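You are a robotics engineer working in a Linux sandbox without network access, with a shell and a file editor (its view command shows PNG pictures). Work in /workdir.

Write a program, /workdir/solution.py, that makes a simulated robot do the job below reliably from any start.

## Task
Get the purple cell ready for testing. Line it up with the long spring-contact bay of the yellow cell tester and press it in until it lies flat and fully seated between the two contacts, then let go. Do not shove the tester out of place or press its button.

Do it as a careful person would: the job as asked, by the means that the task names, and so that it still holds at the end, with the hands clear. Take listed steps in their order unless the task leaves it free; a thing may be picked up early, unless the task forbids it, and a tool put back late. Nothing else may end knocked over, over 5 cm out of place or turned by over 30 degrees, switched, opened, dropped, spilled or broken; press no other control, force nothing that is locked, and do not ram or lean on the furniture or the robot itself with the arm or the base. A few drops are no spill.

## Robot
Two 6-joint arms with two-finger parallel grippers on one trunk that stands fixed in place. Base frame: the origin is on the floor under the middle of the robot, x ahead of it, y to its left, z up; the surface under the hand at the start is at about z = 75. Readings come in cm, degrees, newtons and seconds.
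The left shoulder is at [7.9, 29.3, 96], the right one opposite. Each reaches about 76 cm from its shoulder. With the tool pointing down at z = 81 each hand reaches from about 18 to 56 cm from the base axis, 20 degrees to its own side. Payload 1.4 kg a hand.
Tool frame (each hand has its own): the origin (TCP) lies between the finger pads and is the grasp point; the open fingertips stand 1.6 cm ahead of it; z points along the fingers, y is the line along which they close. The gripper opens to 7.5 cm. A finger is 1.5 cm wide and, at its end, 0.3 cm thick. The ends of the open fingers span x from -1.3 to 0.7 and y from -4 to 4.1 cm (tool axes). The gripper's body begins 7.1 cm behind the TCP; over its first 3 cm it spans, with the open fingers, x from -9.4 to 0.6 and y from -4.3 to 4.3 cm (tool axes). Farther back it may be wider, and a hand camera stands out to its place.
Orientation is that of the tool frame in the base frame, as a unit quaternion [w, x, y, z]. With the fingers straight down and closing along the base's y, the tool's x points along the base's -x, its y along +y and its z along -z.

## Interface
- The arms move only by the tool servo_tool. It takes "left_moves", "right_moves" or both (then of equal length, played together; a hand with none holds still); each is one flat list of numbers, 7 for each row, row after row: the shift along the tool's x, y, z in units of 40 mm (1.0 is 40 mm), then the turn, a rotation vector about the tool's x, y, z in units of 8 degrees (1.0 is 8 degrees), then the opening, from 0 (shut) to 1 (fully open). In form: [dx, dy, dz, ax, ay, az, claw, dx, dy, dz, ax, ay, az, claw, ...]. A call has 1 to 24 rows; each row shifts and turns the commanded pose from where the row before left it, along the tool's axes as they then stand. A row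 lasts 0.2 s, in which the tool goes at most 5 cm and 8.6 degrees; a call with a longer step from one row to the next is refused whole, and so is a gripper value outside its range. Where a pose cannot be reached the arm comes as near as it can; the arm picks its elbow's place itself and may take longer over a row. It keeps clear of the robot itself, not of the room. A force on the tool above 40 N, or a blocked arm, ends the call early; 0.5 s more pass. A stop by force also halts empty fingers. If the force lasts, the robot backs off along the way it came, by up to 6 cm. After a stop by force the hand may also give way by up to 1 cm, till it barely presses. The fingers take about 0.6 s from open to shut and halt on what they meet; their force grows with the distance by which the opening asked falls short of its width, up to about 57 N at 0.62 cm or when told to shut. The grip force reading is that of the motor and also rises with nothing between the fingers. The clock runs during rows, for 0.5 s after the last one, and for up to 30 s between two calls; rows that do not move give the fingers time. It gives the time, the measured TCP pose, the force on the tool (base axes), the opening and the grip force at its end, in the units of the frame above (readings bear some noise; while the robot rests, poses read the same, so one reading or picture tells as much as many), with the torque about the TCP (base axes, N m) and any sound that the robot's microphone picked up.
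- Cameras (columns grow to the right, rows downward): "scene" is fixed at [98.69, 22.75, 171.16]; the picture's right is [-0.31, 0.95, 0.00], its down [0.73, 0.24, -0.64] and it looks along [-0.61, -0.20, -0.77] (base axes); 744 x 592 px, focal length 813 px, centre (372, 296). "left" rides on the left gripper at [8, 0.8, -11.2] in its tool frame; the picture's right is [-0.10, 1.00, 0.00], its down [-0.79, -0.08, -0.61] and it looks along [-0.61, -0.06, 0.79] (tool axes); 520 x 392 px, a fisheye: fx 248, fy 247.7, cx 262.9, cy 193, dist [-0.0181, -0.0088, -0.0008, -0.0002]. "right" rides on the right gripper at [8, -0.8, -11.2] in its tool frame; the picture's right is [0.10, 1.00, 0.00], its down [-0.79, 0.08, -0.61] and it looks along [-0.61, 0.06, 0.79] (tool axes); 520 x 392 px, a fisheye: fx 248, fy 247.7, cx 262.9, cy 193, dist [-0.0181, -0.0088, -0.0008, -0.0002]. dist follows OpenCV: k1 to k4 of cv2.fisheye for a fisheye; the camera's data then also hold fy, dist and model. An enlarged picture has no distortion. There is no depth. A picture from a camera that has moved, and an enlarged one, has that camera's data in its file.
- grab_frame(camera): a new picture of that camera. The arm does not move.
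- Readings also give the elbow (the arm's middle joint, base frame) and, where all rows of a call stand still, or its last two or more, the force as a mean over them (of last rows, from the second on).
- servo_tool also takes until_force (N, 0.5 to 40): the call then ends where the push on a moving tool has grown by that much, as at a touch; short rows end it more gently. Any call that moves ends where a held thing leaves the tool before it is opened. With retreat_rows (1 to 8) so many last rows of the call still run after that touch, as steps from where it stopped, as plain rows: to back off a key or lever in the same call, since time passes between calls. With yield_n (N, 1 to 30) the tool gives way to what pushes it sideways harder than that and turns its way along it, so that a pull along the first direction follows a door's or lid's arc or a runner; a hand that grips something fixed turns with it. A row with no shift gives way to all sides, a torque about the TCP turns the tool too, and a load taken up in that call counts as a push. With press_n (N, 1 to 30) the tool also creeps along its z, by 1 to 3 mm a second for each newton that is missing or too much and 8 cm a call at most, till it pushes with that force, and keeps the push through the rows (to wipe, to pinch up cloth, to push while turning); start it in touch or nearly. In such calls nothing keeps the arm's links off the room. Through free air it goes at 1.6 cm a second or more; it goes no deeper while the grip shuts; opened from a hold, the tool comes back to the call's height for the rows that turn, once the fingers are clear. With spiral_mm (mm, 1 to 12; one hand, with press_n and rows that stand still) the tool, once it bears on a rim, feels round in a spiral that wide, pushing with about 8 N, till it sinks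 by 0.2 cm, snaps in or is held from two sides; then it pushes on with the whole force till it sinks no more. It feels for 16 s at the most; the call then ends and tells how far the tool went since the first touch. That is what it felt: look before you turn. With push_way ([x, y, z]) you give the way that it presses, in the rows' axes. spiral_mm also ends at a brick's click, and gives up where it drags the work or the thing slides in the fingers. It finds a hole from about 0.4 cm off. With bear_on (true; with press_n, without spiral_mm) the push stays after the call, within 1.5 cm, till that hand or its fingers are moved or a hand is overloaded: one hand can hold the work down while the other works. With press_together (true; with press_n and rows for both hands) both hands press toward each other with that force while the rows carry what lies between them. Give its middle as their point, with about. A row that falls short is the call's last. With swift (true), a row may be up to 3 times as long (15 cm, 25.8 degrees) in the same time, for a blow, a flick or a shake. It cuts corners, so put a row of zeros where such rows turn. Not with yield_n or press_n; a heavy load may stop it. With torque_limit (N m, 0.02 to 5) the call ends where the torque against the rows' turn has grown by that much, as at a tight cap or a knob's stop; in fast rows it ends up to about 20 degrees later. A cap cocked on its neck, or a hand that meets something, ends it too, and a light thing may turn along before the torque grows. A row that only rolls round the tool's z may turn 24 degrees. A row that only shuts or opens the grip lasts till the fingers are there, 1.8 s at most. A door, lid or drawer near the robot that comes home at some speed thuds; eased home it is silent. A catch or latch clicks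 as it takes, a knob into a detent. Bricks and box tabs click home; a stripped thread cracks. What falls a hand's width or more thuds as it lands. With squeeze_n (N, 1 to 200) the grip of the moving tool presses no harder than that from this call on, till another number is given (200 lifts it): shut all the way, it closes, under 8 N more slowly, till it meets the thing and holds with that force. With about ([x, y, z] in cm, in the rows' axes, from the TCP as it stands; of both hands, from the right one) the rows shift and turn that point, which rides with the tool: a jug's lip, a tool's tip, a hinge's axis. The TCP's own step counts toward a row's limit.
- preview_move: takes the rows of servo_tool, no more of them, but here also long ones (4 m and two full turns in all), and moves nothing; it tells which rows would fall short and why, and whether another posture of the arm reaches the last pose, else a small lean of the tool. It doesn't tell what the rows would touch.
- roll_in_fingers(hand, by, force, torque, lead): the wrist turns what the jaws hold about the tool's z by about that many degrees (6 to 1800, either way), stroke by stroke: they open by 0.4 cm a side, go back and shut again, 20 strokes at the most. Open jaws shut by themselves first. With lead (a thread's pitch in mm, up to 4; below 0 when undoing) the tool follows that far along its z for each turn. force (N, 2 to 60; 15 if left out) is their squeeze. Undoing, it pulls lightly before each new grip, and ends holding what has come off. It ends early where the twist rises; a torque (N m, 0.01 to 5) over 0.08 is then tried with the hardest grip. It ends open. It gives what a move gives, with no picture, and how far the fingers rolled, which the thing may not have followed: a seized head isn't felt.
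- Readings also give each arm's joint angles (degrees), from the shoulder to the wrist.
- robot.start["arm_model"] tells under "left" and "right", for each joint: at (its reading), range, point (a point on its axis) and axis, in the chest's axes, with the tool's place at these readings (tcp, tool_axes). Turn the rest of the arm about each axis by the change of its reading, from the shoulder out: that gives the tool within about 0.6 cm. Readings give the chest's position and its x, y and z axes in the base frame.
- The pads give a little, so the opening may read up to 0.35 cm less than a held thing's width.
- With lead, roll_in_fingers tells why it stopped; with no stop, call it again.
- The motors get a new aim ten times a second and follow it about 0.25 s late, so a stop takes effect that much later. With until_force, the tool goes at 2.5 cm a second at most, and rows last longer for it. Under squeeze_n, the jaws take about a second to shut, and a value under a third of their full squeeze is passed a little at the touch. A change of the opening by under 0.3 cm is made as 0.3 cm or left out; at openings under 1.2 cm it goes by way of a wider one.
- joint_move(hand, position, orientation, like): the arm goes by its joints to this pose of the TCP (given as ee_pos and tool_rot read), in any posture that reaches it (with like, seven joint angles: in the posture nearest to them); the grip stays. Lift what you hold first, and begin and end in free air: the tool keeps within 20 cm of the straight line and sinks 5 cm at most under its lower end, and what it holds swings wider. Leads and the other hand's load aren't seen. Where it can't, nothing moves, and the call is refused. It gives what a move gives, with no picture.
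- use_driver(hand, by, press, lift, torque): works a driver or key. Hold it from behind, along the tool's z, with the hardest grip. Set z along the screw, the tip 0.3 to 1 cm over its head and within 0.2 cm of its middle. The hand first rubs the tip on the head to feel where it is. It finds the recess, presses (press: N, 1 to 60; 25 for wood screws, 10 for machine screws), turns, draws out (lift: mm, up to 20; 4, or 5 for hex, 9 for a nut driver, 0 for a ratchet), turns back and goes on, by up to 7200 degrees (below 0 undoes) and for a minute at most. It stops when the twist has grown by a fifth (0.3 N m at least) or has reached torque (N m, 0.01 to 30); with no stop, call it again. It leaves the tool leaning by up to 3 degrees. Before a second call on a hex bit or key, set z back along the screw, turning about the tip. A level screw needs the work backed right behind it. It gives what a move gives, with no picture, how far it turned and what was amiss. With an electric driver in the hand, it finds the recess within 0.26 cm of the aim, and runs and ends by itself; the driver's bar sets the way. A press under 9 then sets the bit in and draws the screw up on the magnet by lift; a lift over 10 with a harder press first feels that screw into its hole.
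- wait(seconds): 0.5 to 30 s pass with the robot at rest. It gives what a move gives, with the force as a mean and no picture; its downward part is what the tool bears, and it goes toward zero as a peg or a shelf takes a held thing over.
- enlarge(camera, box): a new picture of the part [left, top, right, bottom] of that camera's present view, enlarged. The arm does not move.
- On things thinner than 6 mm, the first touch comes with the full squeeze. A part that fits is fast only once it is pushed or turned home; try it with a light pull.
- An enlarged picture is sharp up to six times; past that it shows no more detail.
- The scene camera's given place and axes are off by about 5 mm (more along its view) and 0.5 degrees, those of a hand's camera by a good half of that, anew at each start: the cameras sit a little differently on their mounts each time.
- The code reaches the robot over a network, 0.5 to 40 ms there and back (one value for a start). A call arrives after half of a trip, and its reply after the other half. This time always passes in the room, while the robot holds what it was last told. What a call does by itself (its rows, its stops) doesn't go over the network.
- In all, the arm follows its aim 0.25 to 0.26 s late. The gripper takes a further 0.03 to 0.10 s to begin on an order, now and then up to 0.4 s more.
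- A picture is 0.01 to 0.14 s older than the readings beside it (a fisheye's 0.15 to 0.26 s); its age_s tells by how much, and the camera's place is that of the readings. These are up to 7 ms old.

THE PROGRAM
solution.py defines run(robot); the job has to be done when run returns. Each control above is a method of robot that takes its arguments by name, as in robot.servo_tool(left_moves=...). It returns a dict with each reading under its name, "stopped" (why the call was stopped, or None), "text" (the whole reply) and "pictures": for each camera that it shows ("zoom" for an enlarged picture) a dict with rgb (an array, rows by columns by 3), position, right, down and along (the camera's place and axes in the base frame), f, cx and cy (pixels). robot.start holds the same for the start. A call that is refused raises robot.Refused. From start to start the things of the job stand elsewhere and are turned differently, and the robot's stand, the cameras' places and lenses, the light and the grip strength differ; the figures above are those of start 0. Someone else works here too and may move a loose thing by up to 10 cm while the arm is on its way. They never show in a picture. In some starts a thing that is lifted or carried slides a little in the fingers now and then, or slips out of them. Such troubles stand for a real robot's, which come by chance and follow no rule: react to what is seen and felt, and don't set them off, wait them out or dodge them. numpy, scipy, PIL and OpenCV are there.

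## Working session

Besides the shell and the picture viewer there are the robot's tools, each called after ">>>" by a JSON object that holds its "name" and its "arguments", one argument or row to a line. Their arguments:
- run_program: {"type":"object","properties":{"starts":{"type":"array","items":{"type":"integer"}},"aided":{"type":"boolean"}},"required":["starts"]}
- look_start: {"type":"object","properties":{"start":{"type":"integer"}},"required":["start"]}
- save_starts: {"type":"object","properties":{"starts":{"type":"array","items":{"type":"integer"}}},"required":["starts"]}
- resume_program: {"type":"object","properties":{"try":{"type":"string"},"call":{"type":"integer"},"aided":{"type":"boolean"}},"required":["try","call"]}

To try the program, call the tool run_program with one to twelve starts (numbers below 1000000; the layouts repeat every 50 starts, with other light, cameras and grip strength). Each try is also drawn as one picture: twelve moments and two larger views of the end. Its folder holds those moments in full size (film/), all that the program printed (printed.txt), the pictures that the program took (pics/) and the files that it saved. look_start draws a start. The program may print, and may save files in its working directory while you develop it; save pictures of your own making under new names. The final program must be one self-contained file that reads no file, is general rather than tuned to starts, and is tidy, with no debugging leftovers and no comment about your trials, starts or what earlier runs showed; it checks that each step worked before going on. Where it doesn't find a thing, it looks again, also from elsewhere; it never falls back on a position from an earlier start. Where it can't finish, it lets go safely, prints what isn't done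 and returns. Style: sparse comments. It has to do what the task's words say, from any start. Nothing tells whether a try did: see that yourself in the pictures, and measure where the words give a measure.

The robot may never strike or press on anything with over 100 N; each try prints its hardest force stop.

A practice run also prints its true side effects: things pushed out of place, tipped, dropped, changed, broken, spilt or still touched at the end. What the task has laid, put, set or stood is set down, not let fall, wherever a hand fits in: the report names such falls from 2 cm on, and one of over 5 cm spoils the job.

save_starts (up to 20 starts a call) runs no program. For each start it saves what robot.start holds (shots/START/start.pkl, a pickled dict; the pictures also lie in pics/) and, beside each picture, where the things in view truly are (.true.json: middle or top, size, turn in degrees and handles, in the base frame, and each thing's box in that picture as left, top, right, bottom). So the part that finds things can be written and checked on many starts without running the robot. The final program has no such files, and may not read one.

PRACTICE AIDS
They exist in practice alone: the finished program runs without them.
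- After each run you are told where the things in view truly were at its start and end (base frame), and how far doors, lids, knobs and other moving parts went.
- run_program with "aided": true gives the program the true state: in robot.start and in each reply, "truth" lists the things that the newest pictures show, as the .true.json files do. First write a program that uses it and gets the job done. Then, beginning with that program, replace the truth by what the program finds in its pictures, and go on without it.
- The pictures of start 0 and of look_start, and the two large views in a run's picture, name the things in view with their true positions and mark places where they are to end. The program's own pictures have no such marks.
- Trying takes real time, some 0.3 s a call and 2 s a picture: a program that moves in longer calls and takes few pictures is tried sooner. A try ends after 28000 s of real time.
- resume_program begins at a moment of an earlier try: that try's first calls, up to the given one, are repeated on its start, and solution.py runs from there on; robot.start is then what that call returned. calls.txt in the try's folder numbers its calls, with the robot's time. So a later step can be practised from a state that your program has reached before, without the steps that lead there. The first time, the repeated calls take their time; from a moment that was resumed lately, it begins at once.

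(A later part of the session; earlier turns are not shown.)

```bash
cd /workdir && cat src/e_job.py src/z_dev.py; cat t5.py t6.py t7.py
```

```text
# ---------------------------------------------------------------- planning

GRIP = np.array([-0.3, 0.0, 1.05])


def holding(cell, side, roll, pitch):
    """The tool's pose on a cell, with its camera over the plus end (side 1) or the minus end (-1)."""
    R = facing(side * cell.axis, roll, pitch)
    return pose(R, cell.middle - R @ GRIP)


def lean_to_reach(hand, cell, side, pitch, most, spare=1.0):
    """The least roll with which the hand reaches the cell, or None."""
    outward = hand.chain.outward(pose(p=cell.middle))
    way = 1 if facing(side * cell.axis, 10)[:3, 2] @ outward > 0 else -1
    for roll in way * np.arange(0, most + 1, 4):
        T = holding(cell, side, roll, pitch)
        if hand.chain.at_ease(T, spare):
            return roll
    return None


class Job:
    def __init__(self, robot):
        self.robot = robot
        self.hands = [Hand(robot, "left"), Hand(robot, "right")]
        self.scene = Camera(robot, "scene")
        self.tester = self.cell = None

    @property
    def bay(self):
        return Rod(apply(self.tester, [SEAT_X, 0, SEAT]), self.tester[:3, 0])

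    # ------------------------------------------------------------ finding

    def park(self, hand):
        place = hand.chain.points[0] * [1, 1.15, 0] + [19, 0, TABLE + 23]
        if np.linalg.norm(hand.tool[:3, 3] - place) > 3:
            hand.jump(pose(facing([-1, 0]), place))

    def survey(self):
        """Find the tester and the cell with the scene camera."""
        whole = self.scene.look_round()
        tester = cell = None
        for guess in yellow_spots(whole):
            tester = find_tester(self.scene.look(apply(guess, [0, 2.5, DECK]), 8), guess, 180)
            if tester is not None:
                break
        for _, guess in lying_cells(whole, whole.place, TABLE + CELL_R):
            view = self.scene.look(guess.middle, 5)
            for patch, guess in lying_cells(view, view.place, TABLE + CELL_R)[:1]:
                rod = loose_cell(view, patch, guess)
                if rod is not None:
                    rod = Rod(view.on_level(view.pixels(apply(inverse(view.place), rod.middle)), TABLE + CELL_R, view.place),
                              rod.axis * [1, 1, 0])
                    cell = rod.toward(rod.axis * groove_sign(view, rod))
            if cell is not None:
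                break
        if tester is None or cell is None:
            raise Trouble("the tester or the cell is not to be seen")
        eye = whole.place[:3, 3]
        origin = eye + (tester[:3, 3] - eye) * (eye[2] - TABLE) / (eye[2] - tester[2, 3])
        self.tester, self.cell = pose(turn_onto(tester[:3, 2], UP) @ tester[:3, :3], origin), cell
        log('survey', self.tester[:3, 3], self.tester[:3, 0], cell.middle, cell.axis)

    # ------------------------------------------------------------ picking up

    def choose_grip(self, cell):
        """The hand, side, roll and pitch with which the cell can be both picked up and put in."""
        best = None
        for pitch in sorted(range(-24, 25, 4), key=abs):
            if best is not None and best[0] <= abs(pitch):
                break
            for hand in self.hands:
                for side in (1, -1):
                    roll = lean_to_reach(hand, cell, side, pitch, 16)
                    lean = None if roll is None else lean_to_reach(hand, Rod(self.bay.middle + 1.5 * UP, self.bay.axis), side, pitch, 36)
                    if lean is not None:
                        cost = abs(pitch) + abs(roll) + 0.5 * abs(lean)
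                        if best is None or cost < best[0]:
                            best = cost, hand, side, roll, pitch, lean
        return best

    def sight_cell(self, hand, radius):
        for radius in (radius, 13):
            view = hand.camera.look(self.cell.middle, radius)
            for patch, guess in lying_cells(view, view.place, self.cell.middle[2]):
                rod = loose_cell(view, patch, guess)
                if rod is not None:
                    self.cell = rod.toward(rod.axis * groove_sign(view, rod))
                    log('cell', self.cell.middle, self.cell.axis)
                    return
        raise Trouble("the cell is not where it was")

    def pick(self):
        for _ in range(4):
            plan = self.choose_grip(self.cell)
            if plan is None:
                raise Trouble("no grip")
            _, hand, side, roll, pitch, lean = plan
            log('plan', hand.name, side, roll, pitch, lean)
            for other in self.hands:
                if other is not hand:
                    self.park(other)
            before, T = self.cell, holding(self.cell, side, roll, pitch)
            hand.opening = 3.0
            hand.travel(hand.chain.above(T, 8), hand.chain.above(T, 5))
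            self.sight_cell(hand, 6)
            if np.linalg.norm(self.cell.middle - before.middle) < 3 and self.cell.axis @ before.axis > 0.96:
                break
        T = holding(self.cell, side, roll, pitch)
        hand.send([shifted(T, 2.2 * UP)], 1.5, rest=2)
        self.sight_cell(hand, 4)
        cell = self.cell
        tilt = turn_onto(unit(cell.axis * [1, 1, 0]), cell.axis)
        R = tilt @ holding(cell, side, roll, pitch)[:3, :3]
        hand.steer(GRIP, cell.middle + 1.6 * UP, R, (0.2, 0.5))
        hand.steer(GRIP, cell.middle + 0.7 * UP, R, (0.2, 0.3), 2)
        for width in (3.0, 2.0) if abs(roll) > 5 else (3.0,):
            if width != hand.opening:
                hand.open(width)
            self.touch_down(hand, GRIP, cell.middle)
        hand.ease()
        hand.shut()
        log('shut', hand.width, apply(hand.tool, GRIP) - cell.middle)
        if not hand.holds():
            raise Trouble("the fingers missed the cell")
        held = self.see_held(hand, hand.camera.look(apply(hand.tool, GRIP), 4), Rod(GRIP, R.T @ cell.axis))
        depth = (CELL_R - (width / 2 + 0.3) * abs(R[2, 1]) - 0.4 * abs(R[2, 0])) / abs(R[2, 2])
        hand.tips = np.array([GRIP[0], held.middle[1], held.middle[2] + depth])
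        self.floor = apply(hand.tool, held.middle)[2] - CELL_R
        hand.nudge(held.middle, 1.5 * UP)
        hand.send([hand.chain.above(hand.aim, CARRY - CELL_R - (apply(hand.aim, held.middle)[2] - CELL_R - self.floor))], 1.5)
        held = self.see_held(hand, hand.camera.look(apply(hand.tool, GRIP), 4), held)
        return hand, held

    def touch_down(self, hand, point, goal):
        """Lower till the tool comes to rest on something, keeping a point of it over the goal."""
        stalls = 0
        for _ in range(10):
            before = apply(hand.tool, point)
            hand.nudge(point, (goal - before) * [1, 1, 0] - 0.4 * UP)
            here = apply(hand.tool, point)
            log('  down', here - goal, np.degrees(hand.lead()), hand.bearing())
            stalls = stalls + 1 if before[2] - here[2] < 0.1 else 0
            if stalls > 1 and hand.bearing() > 2.8 or stalls > 2:
                return
        raise Trouble("the fingers met nothing")

    def see_held(self, hand, view, held):
        """The cell in the tool's frame."""
        rod, share = expected_cell(view, held.seen_from(hand.tool), 0.3)
        rod = rod.seen_from(inverse(hand.tool))
        log('  held', rod.middle, rod.axis, round(share, 2), hand.width)
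        if not hand.holds() or share < 0.2 or np.linalg.norm(rod.middle - GRIP) > 2.5:
            raise Trouble("the cell is not in the fingers")
        return rod

    # ------------------------------------------------------------ putting in

    def see_tester(self, hand):
        view = hand.camera.look(apply(self.tester, [0, 1.8, 2]), 5.5)
        tester = find_tester(view, self.tester, 0)
        if tester is None:
            raise Trouble("the tester is not where it was")
        self.tester = tester
        return view

    def line_up(self, hand, point, goal):
        axes = self.tester[:3, :3]
        for _ in range(6):
            x, y, _ = (goal - apply(hand.tool, point)) @ axes
            log('   line', np.array([-x, -y]))
            if abs(x) < 0.03 and abs(y) < 0.12:
                return
            hand.nudge(point, axes @ [x, y if abs(y) > 0.05 else 0, 0], fine=True)

    def insert(self, hand, held):
        side = 1 if held.axis[0] > 0 else -1
        pitch = np.degrees(np.arcsin(side * held.axis[2]))
        roll = lean_to_reach(hand, Rod(self.bay.middle + 1.5 * UP, self.bay.axis), side, pitch, 44)
        if roll is None:
            raise Trouble("the bay is out of reach with this grip")
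        R = facing(side * self.bay.axis, roll, pitch)
        hover = np.r_[self.bay.middle[:2], self.floor + CARRY]
        log('insert', side, roll, pitch)
        hand.travel(pose(R, hover - R @ held.middle), step=2.0)
        low, bias, stalls, last = 2.4 + 0.008 * abs(roll), 0.0, 0, None
        for _ in range(45):
            held = self.see_held(hand, self.see_tester(hand), held)
            cell, axes = held.seen_from(hand.tool), self.tester[:3, :3]
            x, y, z = apply(inverse(self.tester), cell.middle) - [SEAT_X + bias, 0, 0]
            twist = turn_vector(turn_onto(cell.axis, self.bay.axis))
            skew = np.degrees(np.linalg.norm(twist))
            log('at', np.array([x + bias, y, z]), np.degrees(twist @ axes), 'lead', np.degrees(hand.lead()), hand.bearing(), TRUE())
            stalls = stalls + 1 if last is not None and last - z < 0.1 else 0
            last = None
            if z < low + 0.1 or stalls > 1 and z < ENTERED:
                break
            if z < ENTERED:
                last = z
                hand.nudge(held.middle, axes @ [-x, -y, -np.clip(z - low, 0.2, 0.35)], fine=True)
            elif z < 3.3 and (stalls > 1 or stalls and abs(x) > 0.1):
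                log('blocked', x + bias, z)
                if abs(x) < 0.08:
                    bias = np.clip(bias - 0.05 * np.sign(x + bias), -0.1, 0.1)
                hand.ease()
                hand.nudge(held.middle, axes @ [0, 0, 3.5 - z])
            elif z > 3.85 or abs(x) > 0.25 or abs(y) > 0.4 or skew > 2:
                height = max(3.6, z - 0.7) if np.hypot(x, y) < 0.6 else max(z, 3.9)
                hand.nudge(held.middle, axes @ [-x, -y, height - z], twist)
            elif z > 3.15 and (abs(x) > 0.055 or abs(y) > 0.2):
                self.line_up(hand, held.middle, cell.middle - axes @ [x, y, 0])
            else:
                last = z
                hand.nudge(held.middle, axes @ [-x, -y, -np.clip(z - 2.75, 0.35, 0.6)], fine=True)
        else:
            raise Trouble("the cell would not line up with the bay")
        hand.ease()
        hand.open(2.1)
        self.cell = cell
        R = hand.tool[:3, :3]
        start = apply(hand.tool, hand.tips)
        for rise in (0.9, 1.9):
            hand.nudge(hand.tips, start - rise * R[:, 2] - apply(hand.tool, hand.tips))
        hand.open(3.5)

    def see_in_bay(self, hand):
        """The cell in the tester's frame."""
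        guess = self.cell.seen_from(inverse(self.tester))
        view = self.see_tester(hand)
        self.cell, share = expected_cell(view, guess.seen_from(self.tester))
        rod = self.cell.seen_from(inverse(self.tester))
        log('in bay', rod.middle, rod.axis, round(share, 2), TRUE())
        if share < 0.35:
            raise Trouble("the cell is not to be seen in the bay")
        return rod

    def press(self, hand, force):
        """Press on the cell with the tips of the nearly shut fingers astride its back."""
        R = hand.tool[:3, :3]
        astride = hand.tips + [0, 0, 0.5]
        goal = self.cell.middle
        hand.steer(astride, goal - 0.8 * R[:, 2], R, (0.15, 0.3))
        hand.open(0.9)
        hand.steer(astride, goal - 0.5 * R[:, 2], R, (0.12, 0.35))
        log('astride', (apply(hand.tool, astride) - goal) @ self.tester[:3, :3], hand.width, TRUE())
        hand.heard = ""
        hand.nudge(astride, goal - apply(hand.tool, astride) - 0.3 * UP)
        log('touch', (apply(hand.tool, astride) - goal) @ self.tester[:3, :3], np.degrees(hand.lead()), hand.bearing(), hand.heard, TRUE())
        hand.push(astride, force)
        log('pushed', (apply(hand.tool, astride) - goal) @ self.tester[:3, :3], np.degrees(hand.lead()), hand.bearing(), hand.heard, hand.width, TRUE())
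        hand.camera.look(goal, 5)
        hand.ease()
        log('eased', (apply(hand.tool, astride) - goal) @ self.tester[:3, :3], TRUE())
        start = apply(hand.tool, astride)
        for rise in (0.9, 1.8):
            hand.nudge(astride, start + rise * unit(UP - R[:, 2]) - apply(hand.tool, astride))
        hand.open(3.5)

    def run(self):
        self.survey()
        hand, held = self.pick()
        self.insert(hand, held)
        self.see_in_bay(hand)
        self.press(hand, 12)
        self.see_in_bay(hand)
        hand.send([hand.chain.above(hand.aim, 10)])


def run(robot):
    Job(robot).run()


# ---- development hooks
np.set_printoptions(precision=2, suppress=True, linewidth=220)
OFFSET = np.zeros(3)
STATE = {}
_LOG = []
def log(*a):
    _LOG.append(' '.join(str(x) for x in a))
    open('log.txt', 'a').write(f"[{STATE.get('n', 0)}] " + _LOG[-1] + '\n')
class Spy:
    def __init__(s, r):
        s._r = r; s.start = r.start; s.Refused = r.Refused; s.note(r.start); STATE['n'] = 0
    def note(s, o):
        for t in o.get('truth') or []:
            if t['name'] == 'lithium cell' and (('cell' not in STATE and abs(t['centre'][2] - 75.7) < .06) or 'cell' in STATE and s.mine(t, o)):
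                STATE['cell'] = t
            if t['name'] == 'tester bay': STATE['bay'] = t
    def mine(s, t, o):
        others = [u for u in o['truth'] if u['name'] in ('remote control', 'cell tray')]
        STATE.setdefault('others', {}).update({u['name']: u['centre'] for u in others})
        b = np.array(STATE['bay']['top'][:2]) if 'bay' in STATE else np.array([50, 4])
        if 'b0' not in STATE: STATE['b0'] = b
        return all(np.linalg.norm(np.array(t['centre'][:2]) - STATE['b0'] - d) > 1.5 for d in ([-9.5, -26.3], [-26.9, -46]))
    def __getattr__(s, k):
        f = getattr(s._r, k)
        def call(**a):
            STATE['n'] += 1
            o = f(**a); s.note(o)
            if o.get('stopped'): log('STOPPED', o['stopped'], o.get('heard'))
            return o
        return call
def TRUE():
    if 'cell' not in STATE or 'bay' not in STATE: return ''
    c, b = STATE['cell'], STATE['bay']
    d = (np.array(c['centre']) - [*b['top'][:2], 75]) @ turn(UP * np.radians(b['yaw']))
    return f"TRUE {d} yaw {c['yaw']} bay {b['top'][:2]} {b['yaw']}"
def TRUTH(view, rod):
    a = np.radians(STATE['cell']['yaw']); s = np.sign(rod.axis @ [np.cos(a), np.sin(a), 0])
    import pickle
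    pickle.dump(dict(rgb=view.rgb, f=view.f, centre=view.centre, place=view.place, middle=rod.middle, axis=rod.axis, sign=s), open(f"pol_{STATE['n']:03d}.pkl", 'wb'))
    return s
_run = run
def run(robot):
    import traceback
    try:
        _run(Spy(robot))
    except Exception:
        log(traceback.format_exc()); print(traceback.format_exc()[-600:])
    print(TRUE())
import pickle,json,time
exec(open('solution.py').read())
class R: pass
for s in range(0,40):
    d=pickle.load(open(f'shots/{s}/start.pkl','rb')); th=json.load(open(f'shots/{s}/pics/000_scene.true.json'))['things']
    c=[t for t in th if t['name']=='lithium cell' and t['centre'][2]<75.8][0]; bay=[t for t in th if t['name']=='tester bay'][0]['top']
    a=np.radians(c['yaw']); ax=np.array([np.cos(a),np.sin(a),0]); r=R(); r.start=d
    t0=time.time(); j=Job(r); j.tester=pose(turn(UP*np.pi/4),[*bay[:2],75]); b=j.choose_grip(Rod(c['centre'],ax))
    print(s,c['centre'][:2],c['yaw'],bay[:2],b and (b[1].name,*[int(x) for x in b[2:]]),round(time.time()-t0,1),end=' | ' if s%2==0 else '\n')
import pickle,glob,sys
exec(open('src/a_geom.py').read()+open('src/b_vision.py').read())
def mk(d):
    v=View.__new__(View); v.rgb=d['rgb']; v.f=d['f']; v.centre=d['centre']; v.place=d['place']; v.smooth=cv2.GaussianBlur(v.rgb.astype(np.float32),(0,0),1.0); return v
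def unwrap(view,rod,s,ang):
    rod=rod.seen_from(inverse(view.place)); near,side=rod.across()
    P=rod.middle+s[None,:,None]*rod.axis+CELL_R*(np.cos(ang)[:,None,None]*near+np.sin(ang)[:,None,None]*side)
    return view.colours(view.pixels(P))
if __name__=='__main__':
    T=[]
    for f in sorted(glob.glob('runs/01[34]*/pol_*.pkl')):
        d=pickle.load(open(f,'rb')); v=mk(d); rod=Rod(d['middle'],d['axis']*d['sign'])
        im=unwrap(v,rod,np.arange(-2.7,2.7,.0125),np.radians(np.linspace(-70,70,110)))
        im=np.clip(im*1.5,0,255).astype(np.uint8)[...,::-1].copy(); cv2.putText(im,f[9:],(2,10),0,.35,(0,255,0))
        for x in(-2.435,2.13,2.435): cv2.line(im,(int((x+2.7)/.0125),100),(int((x+2.7)/.0125),110),(0,255,255))
        T.append(im)
    while len(T)%3: T.append(0*T[0])
    cv2.imwrite('pics/m.png',np.vstack([np.hstack(T[i:i+3]) for i in range(0,len(T),3)]))
from t6 import *
np.set_printoptions(precision=2,suppress=True,linewidth=200)
def cues(view,rod):
    along,round_=np.arange(-2.6,2.601,0.02),np.radians(np.arange(-60,61,3))
    skin=unwrap(view,rod,along,round_)
    light=np.log(skin.mean(-1)+5)
    ripple=gaussian_filter1d(light,1,axis=1)-gaussian_filter1d(light,3,axis=1)
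    prof=np.median(np.abs(ripple),0); prof2=np.abs(np.median(ripple,0)); prof3=np.sqrt(np.mean(np.minimum(ripple**2,.05**2),0))
    out=[]
    for p in(prof,prof2,prof3):
        e=[p[(k*along>2.03)&(k*along<2.25)].mean() for k in(1,-1)]
        out.append(np.log((e[0]+.001)/(e[1]+.001)))
    pale=skin[...,1]/(skin[...,2]+10)
    ink=np.clip(pale-np.percentile(pale[:,np.abs(along)<2.2],30,axis=1,keepdims=True),0,.3)
    ink=np.clip(ink-cv2.morphologyEx(ink,cv2.MORPH_OPEN,np.ones((1,17))),0,1)[:,np.abs(along)<2.05]
    s=np.arange(-1.9,1.901,.02); words=np.zeros((33,len(s)),np.float32)
    for row,spans in((4,((-1.58,-.02),(.35,1.08),(1.27,1.65))),(18,((-1.1,-.22),(-.05,1.1)))):
        for a,b in spans: words[row:row+11,(s>a)&(s<b)]=1
    words-=words.mean()
    ink=np.pad(cv2.blur(ink,(9,3)),((20,20),(0,0))).astype(np.float32)
    m=[cv2.matchTemplate(ink,w.copy(),cv2.TM_CCORR).max()/np.linalg.norm(words)/(np.linalg.norm(ink)+1) for w in(words,words[::-1,::-1])]
    return np.array(out+m+[m[0]-m[1]])
if __name__=='__main__':
  for f in sorted(sum([glob.glob(f'runs/{a}*/pol_*.pkl') for a in sys.argv[1:]],[])):
    d=pickle.load(open(f,'rb')); v=mk(d); rod=Rod(d['middle'],d['axis']*d['sign'])
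    print(f[5:],cues(v,rod))
```

```bash
cd /workdir && cat mont.py && python mont.py pics/m.png 3 620 shots/1/pics/000_scene.png shots/17/pics/000_scene.png shots/27/pics/000_scene.png shots/36/pics/000_scene.png shots/3/pics/000_scene.png shots/23/pics/000_scene.png && python t5.py
```

```text
import sys,cv2,numpy as np
out,cols,size=sys.argv[1],int(sys.argv[2]),int(sys.argv[3]); fs=sys.argv[4:]
T=[]
for f in fs:
    im=cv2.imread(f); s=size/max(im.shape[:2]); im=cv2.resize(im,None,fx=s,fy=s,interpolation=cv2.INTER_AREA if s<1 else cv2.INTER_CUBIC)
    t=np.zeros((size,size,3),np.uint8); t[:min(size,im.shape[0]),:min(size,im.shape[1])]=im[:size,:size]
    cv2.putText(t,'/'.join(f.split('/')[-3:]).replace('pics/','')[-34:-4],(3,14),0,0.45,(0,255,0),1); T.append(t)
while len(T)%cols: T.append(np.zeros_like(T[0]))
cv2.imwrite(out,np.vstack([np.hstack(T[i:i+cols]) for i in range(0,len(T),cols)]))
0 [40.3, -1.7] 11.0 [48.9, 7.7] ('left', -1, 0, 0, 0) 0.0 | 1 [44.5, -8.1] 131.0 [59.5, 4.2] None 0.7
2 [40.0, -6.3] -102.0 [55.9, 7.7] ('left', -1, 0, -4, 12) 0.2 | 3 [34.0, -10.4] -132.0 [48.9, 0.6] ('left', 1, 0, 0, -4) 0.0
4 [40.8, -5.6] -57.0 [52.4, 4.2] ('left', -1, 0, -8, 8) 0.3 | 5 [31.4, -11.7] 64.0 [45.3, 4.2] ('left', 1, 0, 0, 0) 0.0
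6 [39.2, -7.6] 148.0 [52.4, 4.2] ('left', 1, 0, -8, -4) 0.2 | 7 [41.3, -5.1] 136.0 [52.4, 4.2] ('left', 1, 0, -8, -4) 0.3
8 [41.7, -9.3] 62.0 [55.9, 0.6] ('left', -1, 4, 0, 20) 0.3 | 9 [41.3, -8.6] 38.0 [48.9, 0.6] ('left', 1, -4, 0, -4) 0.1
10 [36.5, -2.7] -56.0 [45.3, 4.2] ('left', -1, 0, 0, 0) 0.0 | 11 [29.5, -13.2] 103.0 [45.3, 4.2] ('left', 1, 0, -4, 0) 0.1
12 [32.5, -6.2] 99.0 [48.9, 7.7] ('left', 1, 0, 0, 0) 0.0 | 13 [43.4, -0.7] 129.0 [55.9, 7.7] ('left', 1, 0, -4, -8) 0.2
14 [31.2, -9.0] -147.0 [45.3, 4.2] ('left', 1, 0, 0, 0) 0.0 | 15 [41.0, -0.7] -50.0 [48.9, 7.7] ('left', -1, 0, 0, 0) 0.0
16 [31.4, -8.3] -37.0 [45.3, 4.2] ('left', -1, 0, 0, 0) 0.0 | 17 [48.6, -9.1] 96.0 [59.5, 4.2] None 0.7
18 [40.2, -5.1] -160.0 [52.4, 4.2] ('left', 1, 0, 0, -4) 0.0 | 19 [37.1, -5.9] -52.0 [52.4, 11.3] ('left', -1, 0, 0, 4) 0.0
20 [34.9, -11.8] -159.0 [52.4, 4.2] ('left', -1, 0, 0, 8) 0.0 | 21 [46.0, 1.2] -72.0 [55.9, 7.7] ('left', -1, 0, -4, 12) 0.3
22 [43.2, 1.8] -165.0 [52.4, 11.2] ('left', 1, 0, 0, 0) 0.0 | 23 [43.8, -13.6] -124.0 [59.5, 4.2] ('left', 1, 12, 0, -20) 0.6
24 [47.1, -3.1] 11.0 [55.9, 7.7] ('left', -1, 4, -12, 8) 0.4 | 25 [32.0, -8.3] -154.0 [48.9, 7.7] ('left', 1, 0, 0, 0) 0.0
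26 [38.3, -5.6] 28.0 [52.4, 4.2] ('left', 1, 0, 0, -4) 0.0 | 27 [41.6, -14.8] 146.0 [55.9, 0.6] ('left', 1, 8, -20, -20) 0.5
28 [41.3, -3.4] 133.0 [52.4, 4.2] ('left', 1, 0, -4, -4) 0.2 | 29 [36.0, -8.8] -61.0 [52.4, 4.2] ('left', -1, 0, -4, 8) 0.1
30 [39.1, -6.7] -19.0 [52.4, 4.2] ('left', -1, 0, -4, 8) 0.1 | 31 [43.4, -11.6] 33.0 [59.5, 4.2] ('left', 1, -12, 0, -20) 0.6
32 [40.1, -5.6] -99.0 [52.4, 4.2] ('left', -1, -4, 0, 8) 0.1 | 33 [38.2, -5.7] -87.0 [48.9, 0.6] ('left', -1, 0, 0, 4) 0.0
34 [36.8, -11.4] 178.0 [52.4, 4.2] ('left', 1, 8, 0, -4) 0.2 | 35 [41.4, -5.2] 53.0 [55.9, 7.7] ('left', 1, 0, 0, -8) 0.0
36 [43.8, -13.2] -38.0 [55.9, 0.6] ('right', -1, 0, -24, 8) 0.6 | 37 [38.5, -6.9] -8.0 [52.4, 4.2] ('left', -1, 4, 0, 8) 0.1
38 [39.8, -11.1] 22.0 [52.4, -2.9] ('left', 1, -4, 0, -12) 0.2 | 39 [37.8, -8.3] 140.0 [52.4, 4.2] ('left', 1, 0, -8, -4) 0.3
```

View /workdir/pics/m.png

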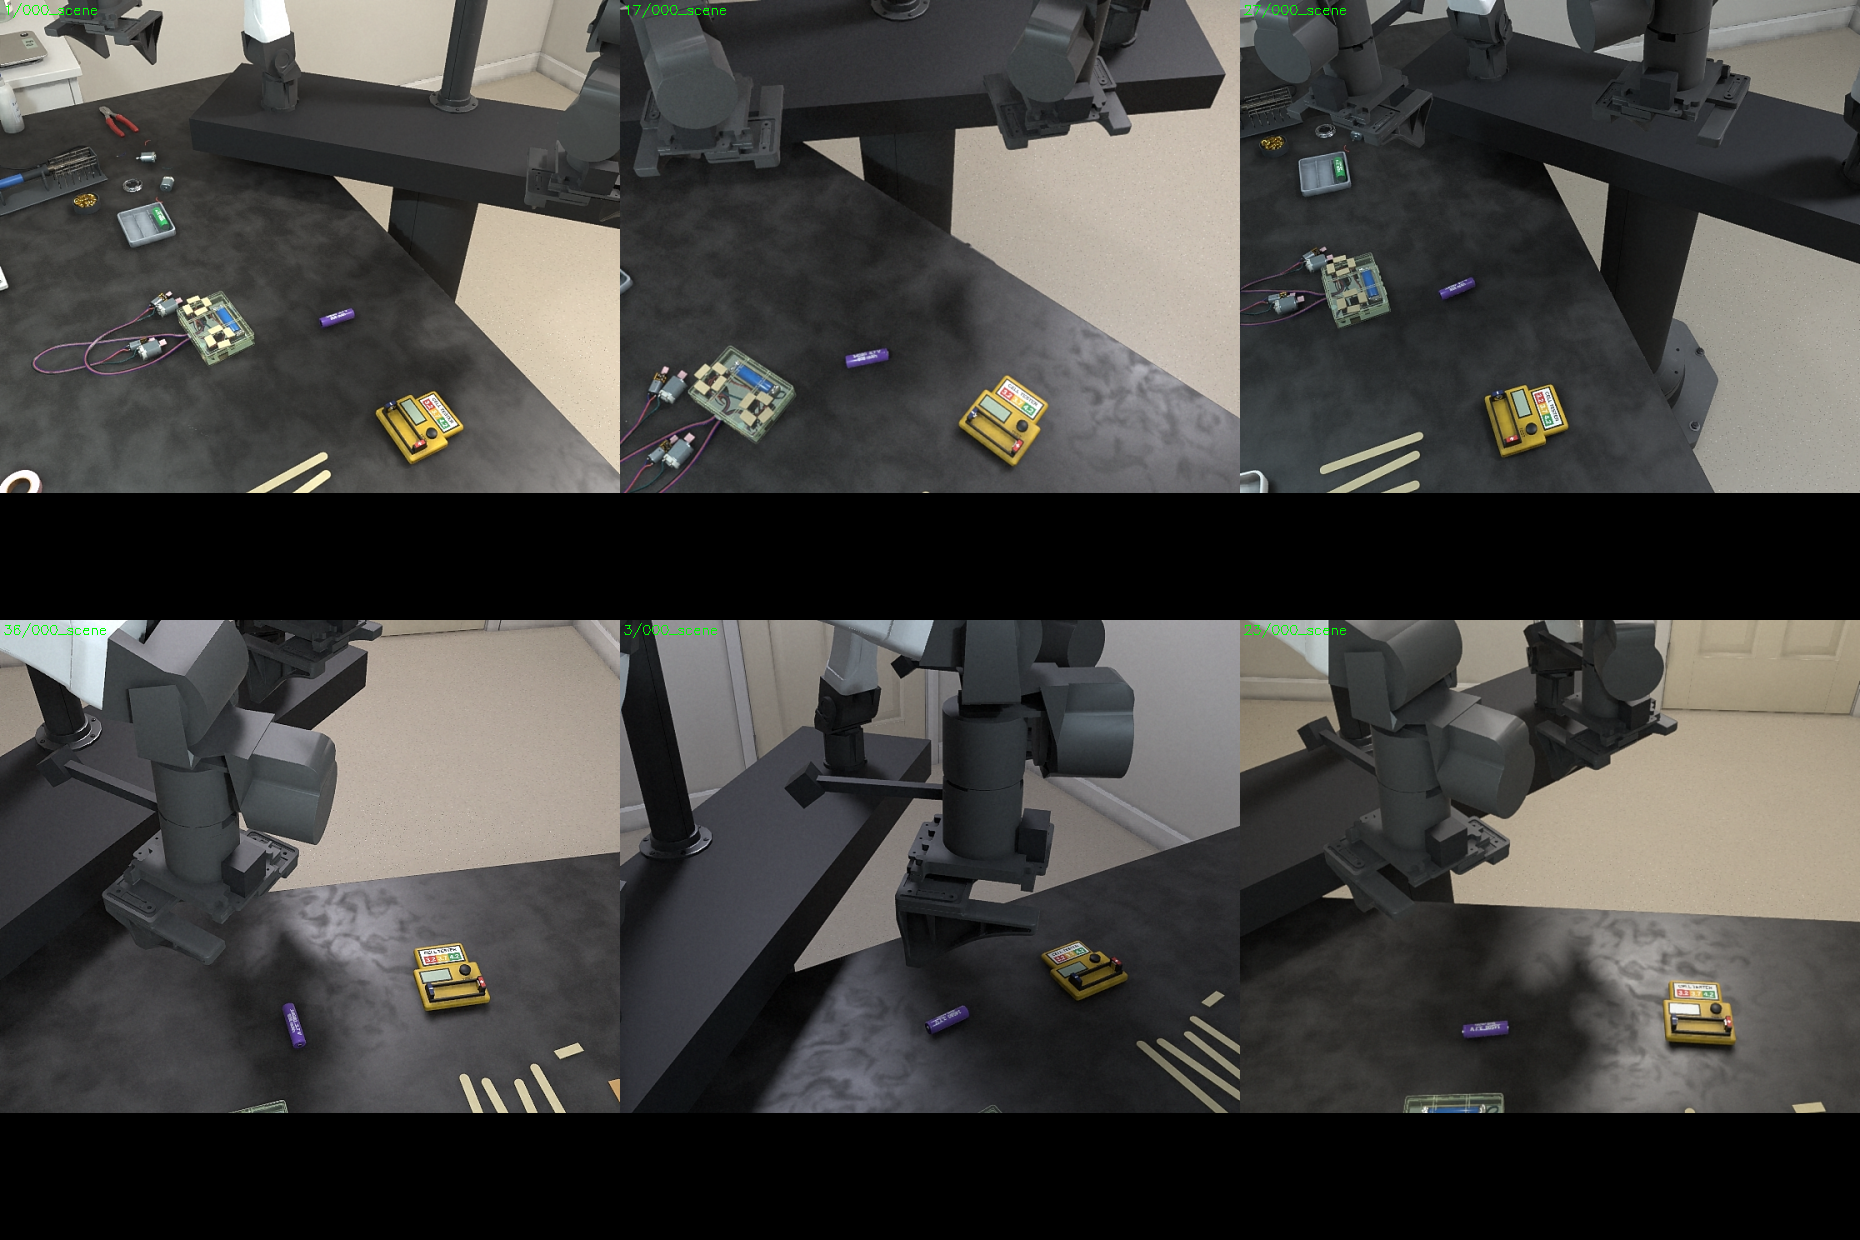

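```bash
cd /workdir && ls runs | tail -20 && for d in runs/014_start*; do echo == $d; grep -v "tester n\|held\|share" $d/log.txt | cut -c1-190 | head -70; done | head -150
```

```text
002_start1
004_start3
004_start4
005_start4
006_start10
007_start0
008_start0
009_start4
010_start4
011_start4
012_start4
013_start0
014_start10
014_start23
014_start27
014_start3
014_start4
014_start8
015_start3
== runs/014_start10
[3] survey [46.3   5.18 75.  ] [ 0.71  0.7  -0.  ] [37.4  -1.65 75.7 ] [ 0.56 -0.83  0.  ]
[3] plan left -1 0 0 0
[6] cell [36.29 -3.83 76.16] [ 0.51 -0.86  0.07]
[8] cell [36.32 -3.73 76.24] [ 0.51 -0.86  0.04]
[16]   down [-0.06 -0.03  0.35] [ 0.08  0.68  0.26 -0.51 -0.13  0.1 ] 2.0
[17]   down [ 0.03 -0.07 -0.03] [ 0.01  0.73  0.22 -0.36 -0.32  0.02] 1.8
[18]   down [-0.06  0.02 -0.36] [-0.    0.77  0.29 -0.62 -0.27 -0.15] 2.0
[19]   down [-0.03  0.05 -0.38] [ 0.02  1.26  0.24 -1.08 -0.23 -0.13] 3.4
[20]   down [-0.06 -0.   -0.41] [-0.02  1.68  0.3  -1.57 -0.2  -0.17] 4.6
[22] shut 1.29 [-0.07  0.01 -0.35]
[26] insert -1 0 0.4457803864324514
[28] at [1.6  0.16 4.45] [-0.   -4.08 -1.98] lead [-0.21 -0.64  0.73 -0.64  0.03  0.51] -0.52 TRUE [1.56 0.14 4.4 ] yaw 47.0 bay [45.3, 4.2] 45.0
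[30] at [0.63 0.26 3.97] [ 0.    0.89 -0.82] lead [ 0.23 -0.81 -0.28  0.45  0.5   0.24] -1.6 TRUE [0.57 0.28 4.  ] yaw 46.0 bay [45.3, 4.2] 45.0
[32] at [-0.    0.22  4.08] [-0.    0.24 -0.31] lead [ 0.15 -0.93  0.03 -0.35 -0.5  -0.11] -1.5 TRUE [-0.07  0.21  4.1 ] yaw 45.0 bay [45.3, 4.2] 45.0
[34] at [-0.01 -0.01  3.72] [-0.    0.99 -0.18] lead [ 0.1   0.86 -0.13 -0.32 -0.46 -0.31] 0.5 TRUE [-0.14 -0.    3.9 ] yaw 45.0 bay [45.3, 4.2] 45.0
[36] at [-0.08 -0.19  3.28] [ 0.   -1.01 -0.39] lead [ 0.05  0.89 -0.26  0.25 -0.42 -0.24] 0.9 TRUE [-0.07 -0.21  3.2 ] yaw 45.0 bay [45.3, 4.2] 45.0
[36]    line [-0.08 -0.19]
[37]    line [-0.04  0.22]
[38]    line [-0.01  0.05]
[39] at [0.07 0.02 2.79] [-0.    0.73  0.  ] lead [ 0.06  0.37 -0.08 -0.2  -0.07 -0.1 ] 0.8 TRUE [0.  0.  2.9] yaw 45.0 bay [45.3, 4.2] 45.0
[41] at [0.11 0.03 2.41] [ 0.    0.72 -0.33] lead [-0.02  0.5   0.08 -0.33 -0.42 -0.11] 1.1 TRUE [0.07 0.07 2.5 ] yaw 45.0 bay [45.3, 4.1] 45.0
[47] in bay [-0.03  0.02  2.53] [ 1.    0.   -0.01] 0.89 TRUE [0.07 0.07 2.5 ] yaw 45.0 bay [45.3, 4.1] 45.0
[50] astride [-0.01  0.09  0.18] 0.96 TRUE [0.07 0.07 2.5 ] yaw 45.0 bay [45.3, 4.1] 45.0
[51] touch [-0.05  0.06 -0.26] [ 0.06  0.49  0.28 -0.53  0.   -0.04] 0.4  TRUE [0.  0.  2.3] yaw 45.0 bay [45.3, 4.1] 45.0
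[52] pushed [ 0.01  0.05 -1.05] [-0.02  3.44  1.98 -0.63  1.7  -0.08] 10.76 snap 0.89 TRUE [0.  0.  1.9] yaw 45.0 bay [45.3, 4.1] 45.0
[54] eased [ 0.03  0.01 -0.72] TRUE [0.  0.  1.9] yaw 45.0 bay [45.3, 4.1] 45.0
[58] in bay [-0.02  0.01  1.87] [ 1.    0.   -0.01] 0.83 TRUE [0.  0.  1.9] yaw 45.0 bay [45.3, 4.1] 45.0
== runs/014_start23
[3] survey [60.12  4.19 75.  ] [ 0.71  0.7  -0.  ] [ 44.58 -13.47  75.7 ] [-0.58 -0.82 -0.  ]
[3] plan left 1 16 0 -20
[6] cell [ 43.66 -14.63  76.32] [-0.56 -0.83  0.02]
[8] cell [ 43.5  -14.56  76.29] [-0.55 -0.83  0.02]
[11]   down [-0.12  0.05  0.21] [ 0.04  0.87  0.04  0.01 -0.37  0.11] 2.5
[12]   down [-0.12  0.06  0.12] [ 0.03  1.13  0.31 -0.83 -0.25  0.09] 2.8
[13]   down [-0.1   0.06  0.07] [ 0.02  0.96  1.61 -2.53 -0.18  0.12] 3.9
[15]   down [-0.1   0.05 -0.04] [-0.08  1.74  0.71 -2.29 -0.22  0.04] 4.7
[16]   down [-0.    0.1  -0.09] [ 0.05  2.04  0.96 -3.02 -0.04  0.15] 5.9
[18] shut 1.29 [-0.03  0.06  0.06]
[22] insert 1 -20 0.05953675089005307
[25] Traceback (most recent call last):
  File "solution.py", line 972, in run
    _run(Spy(robot))
    ~~~~^^^^^^^^^^^^
  File "solution.py", line 925, in run
    Job(robot).run()
    ~~~~~~~~~~~~~~^^
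  File "solution.py", line 917, in run
    ~~~~~~~~~~~^^^^^^^^^^^^
  File "solution.py", line 843, in insert
    raise Trouble("the cell is not in the fingers")
<run_path>.Trouble: the cell is not in the fingers

== runs/014_start27
[3] survey [55.22  0.47 75.  ] [0.71 0.71 0.  ] [ 40.6  -15.25  75.7 ] [-0.84  0.54 -0.  ]
[3] plan left 1 8 -20 -20
[6] cell [ 40.67 -18.16  78.01] [-0.82  0.56 -0.07]
[6] Traceback (most recent call last):
  File "solution.py", line 972, in run
    _run(Spy(robot))
    ~~~~^^^^^^^^^^^^
  File "solution.py", line 925, in run
    Job(robot).run()
    ~~~~~~~~~~~~~~^^
  File "solution.py", line 916, in run
                 ~~~~~~~~~^^
  File "solution.py", line 752, in pick
    raise Trouble("no grip")
<run_path>.Trouble: no grip

== runs/014_start3
[3] survey [48.95  1.1  75.  ] [0.71 0.7  0.  ] [34.01 -9.86 75.7 ] [-0.68 -0.73 -0.  ]
[3] plan left 1 0 0 0
[6] cell [34.09 -9.99 75.41] [-0.64 -0.77  0.01]
[8] cell [ 34.07 -10.16  75.45] [-0.64 -0.77  0.01]
[11]   down [ 0.06 -0.08  0.34] [ 0.03  0.97 -0.09 -0.26 -0.21 -0.18] 1.7
[12]   down [ 0.06 -0.09  0.32] [-0.01  1.42 -0.04 -0.45 -0.26 -0.21] 2.9
[13]   down [ 0.11 -0.05  0.32] [ 0.09  1.56  0.63 -1.21 -0.14 -0.22] 3.9
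[15] shut 1.3 [ 0.08 -0.01  0.36]
[19] insert 1 0 -0.3528612425996643
[22] Traceback (most recent call last):
  File "solution.py", line 972, in run
    _run(Spy(robot))
    ~~~~^^^^^^^^^^^^
  File "solution.py", line 925, in run
    Job(robot).run()
    ~~~~~~~~~~~~~~^^
  File "solution.py", line 917, in run
    ~~~~~~~~~~~^^^^^^^^^^^^
  File "solution.py", line 843, in insert
    raise Trouble("the cell is not in the fingers")
<run_path>.Trouble: the cell is not in the fingers

== runs/014_start4
[3] survey [52.    4.37 75.  ] [ 0.71  0.71 -0.  ] [40.48 -5.23 75.7 ] [ 0.55 -0.84  0.  ]
[3] plan left -1 0 -4 8
[6] cell [40.77 -6.15 75.66] [ 0.55 -0.83  0.05]
[8] cell [40.64 -6.04 75.88] [ 0.55 -0.84  0.02]
[16]   down [0.07 0.05 0.12] [-0.03  0.64  0.1  -0.4   0.44 -0.05] 1.1
[17]   down [ 0.15 -0.11  0.  ] [ 0.02  1.1  -0.14 -0.08 -0.16 -0.04] 2.1
[18]   down [ 0.17 -0.07 -0.03] [-0.13  1.3   0.36 -0.38 -0.91 -0.32] 2.5
[19]   down [ 0.15 -0.07 -0.09] [-0.22  1.39  1.   -0.81 -1.32 -0.19] 4.8
[21] shut 1.29 [ 0.2  -0.15  0.03]
[25] insert -1 8 -3.505921327871724
[27] at [-0.47  0.75  3.99] [0.   0.36 0.87] lead [-0.24 -0.88 -0.03  0.06  0.12  0.17] -0.98 TRUE [-0.49  0.78  4.  ] yaw 44.0 bay [52.4, 4.2] 45.0
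[29] at [0.11 0.04 3.93] [-0.    2.01 -0.2 ] lead [-0.26  0.2   0.53 -0.57 -0.4   0.27] 0.1 TRUE [-0.    0.14  3.9 ] yaw 45.0 bay [52.4, 4.2] 45.0
[31] at [-0.11  0.11  3.37] [ 0.  -1.1 -0.3] lead [-0.28  0.56  0.2  -0.37 -0.34  0.02] 0.9 TRUE [-0.14  0.14  3.4 ] yaw 45.0 bay [52.4, 4.2] 45.0
[31]    line [-0.11  0.11]
[32]    line [-0.13  0.05]
[33]    line [-0.01 -0.12]
[34] at [ 0.15 -0.02  3.02] [ 0.   -0.24 -0.47] lead [-0.09  0.19  0.26 -0.09  0.07  0.02] 0.5 TRUE [ 0.07 -0.07  3.1 ] yaw 45.0 bay [52.4, 4.2] 45.0
[36] at [ 0.17 -0.03  2.99] [-0.   -0.11 -0.5 ] lead [-0.02  0.9   0.38 -0.36 -0.5  -0.  ] 1.6 TRUE [ 0.07 -0.07  3.1 ] yaw 45.0 bay [52.4, 4.2] 45.0
[36] blocked 0.16519590951750246 2.9890048869369537
[39] at [0.04 0.17 3.1 ] [ 0.   -1.32 -0.21] lead [ 0.02 -1.41  0.1  -0.12 -0.04  0.03] -1.0 TRUE [-0.    0.14  3.1 ] yaw 45.0 bay [52.4, 4.2] 45.0
[41] at [ 0.06 -0.02  2.83] [-0.   -0.56 -0.43] lead [ 0.01  0.65  0.11 -0.15 -0.26  0.05] 0.6 TRUE [0.  0.  2.9] yaw 45.0 bay [52.4, 4.2] 45.0
[43] at [ 0.01 -0.01  2.52] [ 0.   -2.46 -0.07] lead [-0.04  0.32  0.62 -0.47 -0.38  0.02] 0.8 TRUE [0.  0.  2.5] yaw 45.0 bay [52.4, 4.2] 45.0
[49] in bay [-0.02 -0.03  2.46] [ 1.    0.   -0.02] 0.83 TRUE [0.  0.  2.5] yaw 45.0 bay [52.4, 4.2] 45.0
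[52] astride [0.1  0.08 0.62] 1.02 TRUE [0.  0.  2.5] yaw 45.0 bay [52.4, 4.2] 45.0
[53] touch [ 0.09 -0.08 -0.05] [ 0.24  0.97  0.13 -0.1   0.29  0.32] 2.0  TRUE [0.  0.  2.5] yaw 45.0 bay [52.4, 4.2] 45.0
[54] pushed [ 0.05  0.28 -1.06] [ 0.17  3.55  3.34  1.71  2.82 -0.37] 10.9 snap 0.76 TRUE [0.  0.  1.9] yaw 45.0 bay [52.4, 4.2] 45.0
[56] eased [ 0.08  0.11 -0.67] TRUE [0.  0.  1.9] yaw 45.0 bay [52.4, 4.2] 45.0
[60] in bay [-0.07  0.03  1.96] [ 1.    0.   -0.02] 0.82 TRUE [0.  0.  1.9] yaw 45.0 bay [52.4, 4.2] 45.0
== runs/014_start8
[3] survey [55.62  0.38 75.  ] [ 0.7   0.71 -0.  ] [41.39 -9.67 75.7 ] [0.47 0.88 0.  ]
[3] plan left -1 4 0 20
[6] cell [ 41.3  -10.78  76.87] [ 0.49  0.87 -0.06]
[8] cell [ 41.29 -10.69  76.8 ] [ 0.49  0.87 -0.05]
[12]   down [-0.02  0.06  0.3 ] [-0.02  0.86 -0.45  0.21  0.05 -0.33] 0.7
[13]   down [-0.14  0.14 -0.21] [-0.02  0.79 -0.52 -0.13  0.04 -0.31] -0.2
[14]   down [ 0.14 -0.07 -0.54] [ 0.02  0.05  1.13 -1.1   0.13 -0.1 ] 0.2
[15]   down [ 0.13 -0.14 -0.67] [ 0.11  1.16  0.5  -0.38  0.13 -0.05] 3.2
[16]   down [ 0.09 -0.11 -0.72] [ 0.15  1.41  0.74 -0.55 -0.02 -0.2 ] 4.3
[17]   down [ 0.05 -0.2  -0.72] [ 0.01  1.65  1.16 -0.81 -0.3  -0.22] 5.0
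[19] shut 1.3 [ 0.09 -0.25 -0.51]
[23] insert -1 20 0.48427790103596496
[25] at [0.05 0.31 5.49] [-0.    1.5  -2.03] lead [-0.17  0.19  0.81 -1.21 -0.35 -0.48] 0.02 TRUE [0.07 0.35 5.5 ] yaw 47.0 bay [55.9, 0.6] 45.0
[27] at [-0.17 -0.09  4.34] [0.   0.49 0.07] lead [-0.27  0.04  0.96 -0.95 -0.33 -0.2 ] 1.1 TRUE [-0.21 -0.07  4.4 ] yaw 45.0 bay [55.9, 0.6] 45.0
[29] at [0.06 0.04 3.44] [-0.    0.04 -0.03] lead [-0.23  0.86 -0.03 -0.19 -0.48 -0.36] 1.2 TRUE [0.07 0.07 3.5 ] yaw 45.0 bay [55.9, 0.6] 45.0
[29]    line [0.06 0.04]
[30]    line [-0.09  0.01]
[31]    line [0.03 0.07]
[32] at [0.18 0.11 3.1 ] [0.   0.18 0.13] lead [-0.03  0.39  0.38 -0.41 -0.05 -0.16] 0.4 TRUE [0.14 0.14 3.1 ] yaw 45.0 bay [55.9, 0.6] 45.0
[34] at [0.07 0.05 3.  ] [0.   0.44 0.14] lead [ 0.04  0.93  0.2  -0.49 -0.37  0.01] 1.9 TRUE [0.07 0.07 3.  ] yaw 45.0 bay [55.9, 0.6] 45.0
[36] at [0.07 0.05 3.  ] [0.   0.51 0.14] lead [ 0.    1.29  0.3  -0.96 -0.68  0.02] 3.1 TRUE [0.07 0.07 3.  ] yaw 45.0 bay [55.9, 0.6] 45.0
[38] at [0.05 0.   2.9 ] [-0.    2.67 -0.72] lead [ 0.03  1.06  1.26 -1.95 -0.58  0.05] 3.3 TRUE [0.07 0.07 2.9 ] yaw 46.0 bay [55.9, 0.6] 45.0
[38] blocked 0.052461936435522605 2.904591158374643
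[41] at [-0.04  0.25  3.16] [-0.    3.08 -0.81] lead [ 0.   -1.26 -0.61  0.12 -0.13 -0.1 ] -2.7 TRUE [0.   0.28 3.2 ] yaw 46.0 bay [55.9, 0.6] 45.0
[43] at [-0.32 -0.27  4.08] [-0.    0.74 -0.26] lead [-0.18 -0.85 -0.46  0.06 -0.47 -0.21] -1.6 TRUE [-0.28 -0.28  4.1 ] yaw 45.0 bay [55.9, 0.6] 45.0
[45] at [ 0.15 -0.2   4.03] [ 0.    0.63 -0.18] lead [-0.09  0.71  0.05 -0.03 -0.6  -0.16] 1.8 TRUE [ 0.21 -0.21  4.  ] yaw 45.0 bay [55.9, 0.6] 45.0
[47] at [-0.01  0.09  3.33] [-0.   -0.27  0.17] lead [-0.18  0.53  0.06 -0.16 -0.84 -0.09] 1.5 TRUE [-0.    0.14  3.3 ] yaw 45.0 bay [55.9, 0.6] 45.0
```

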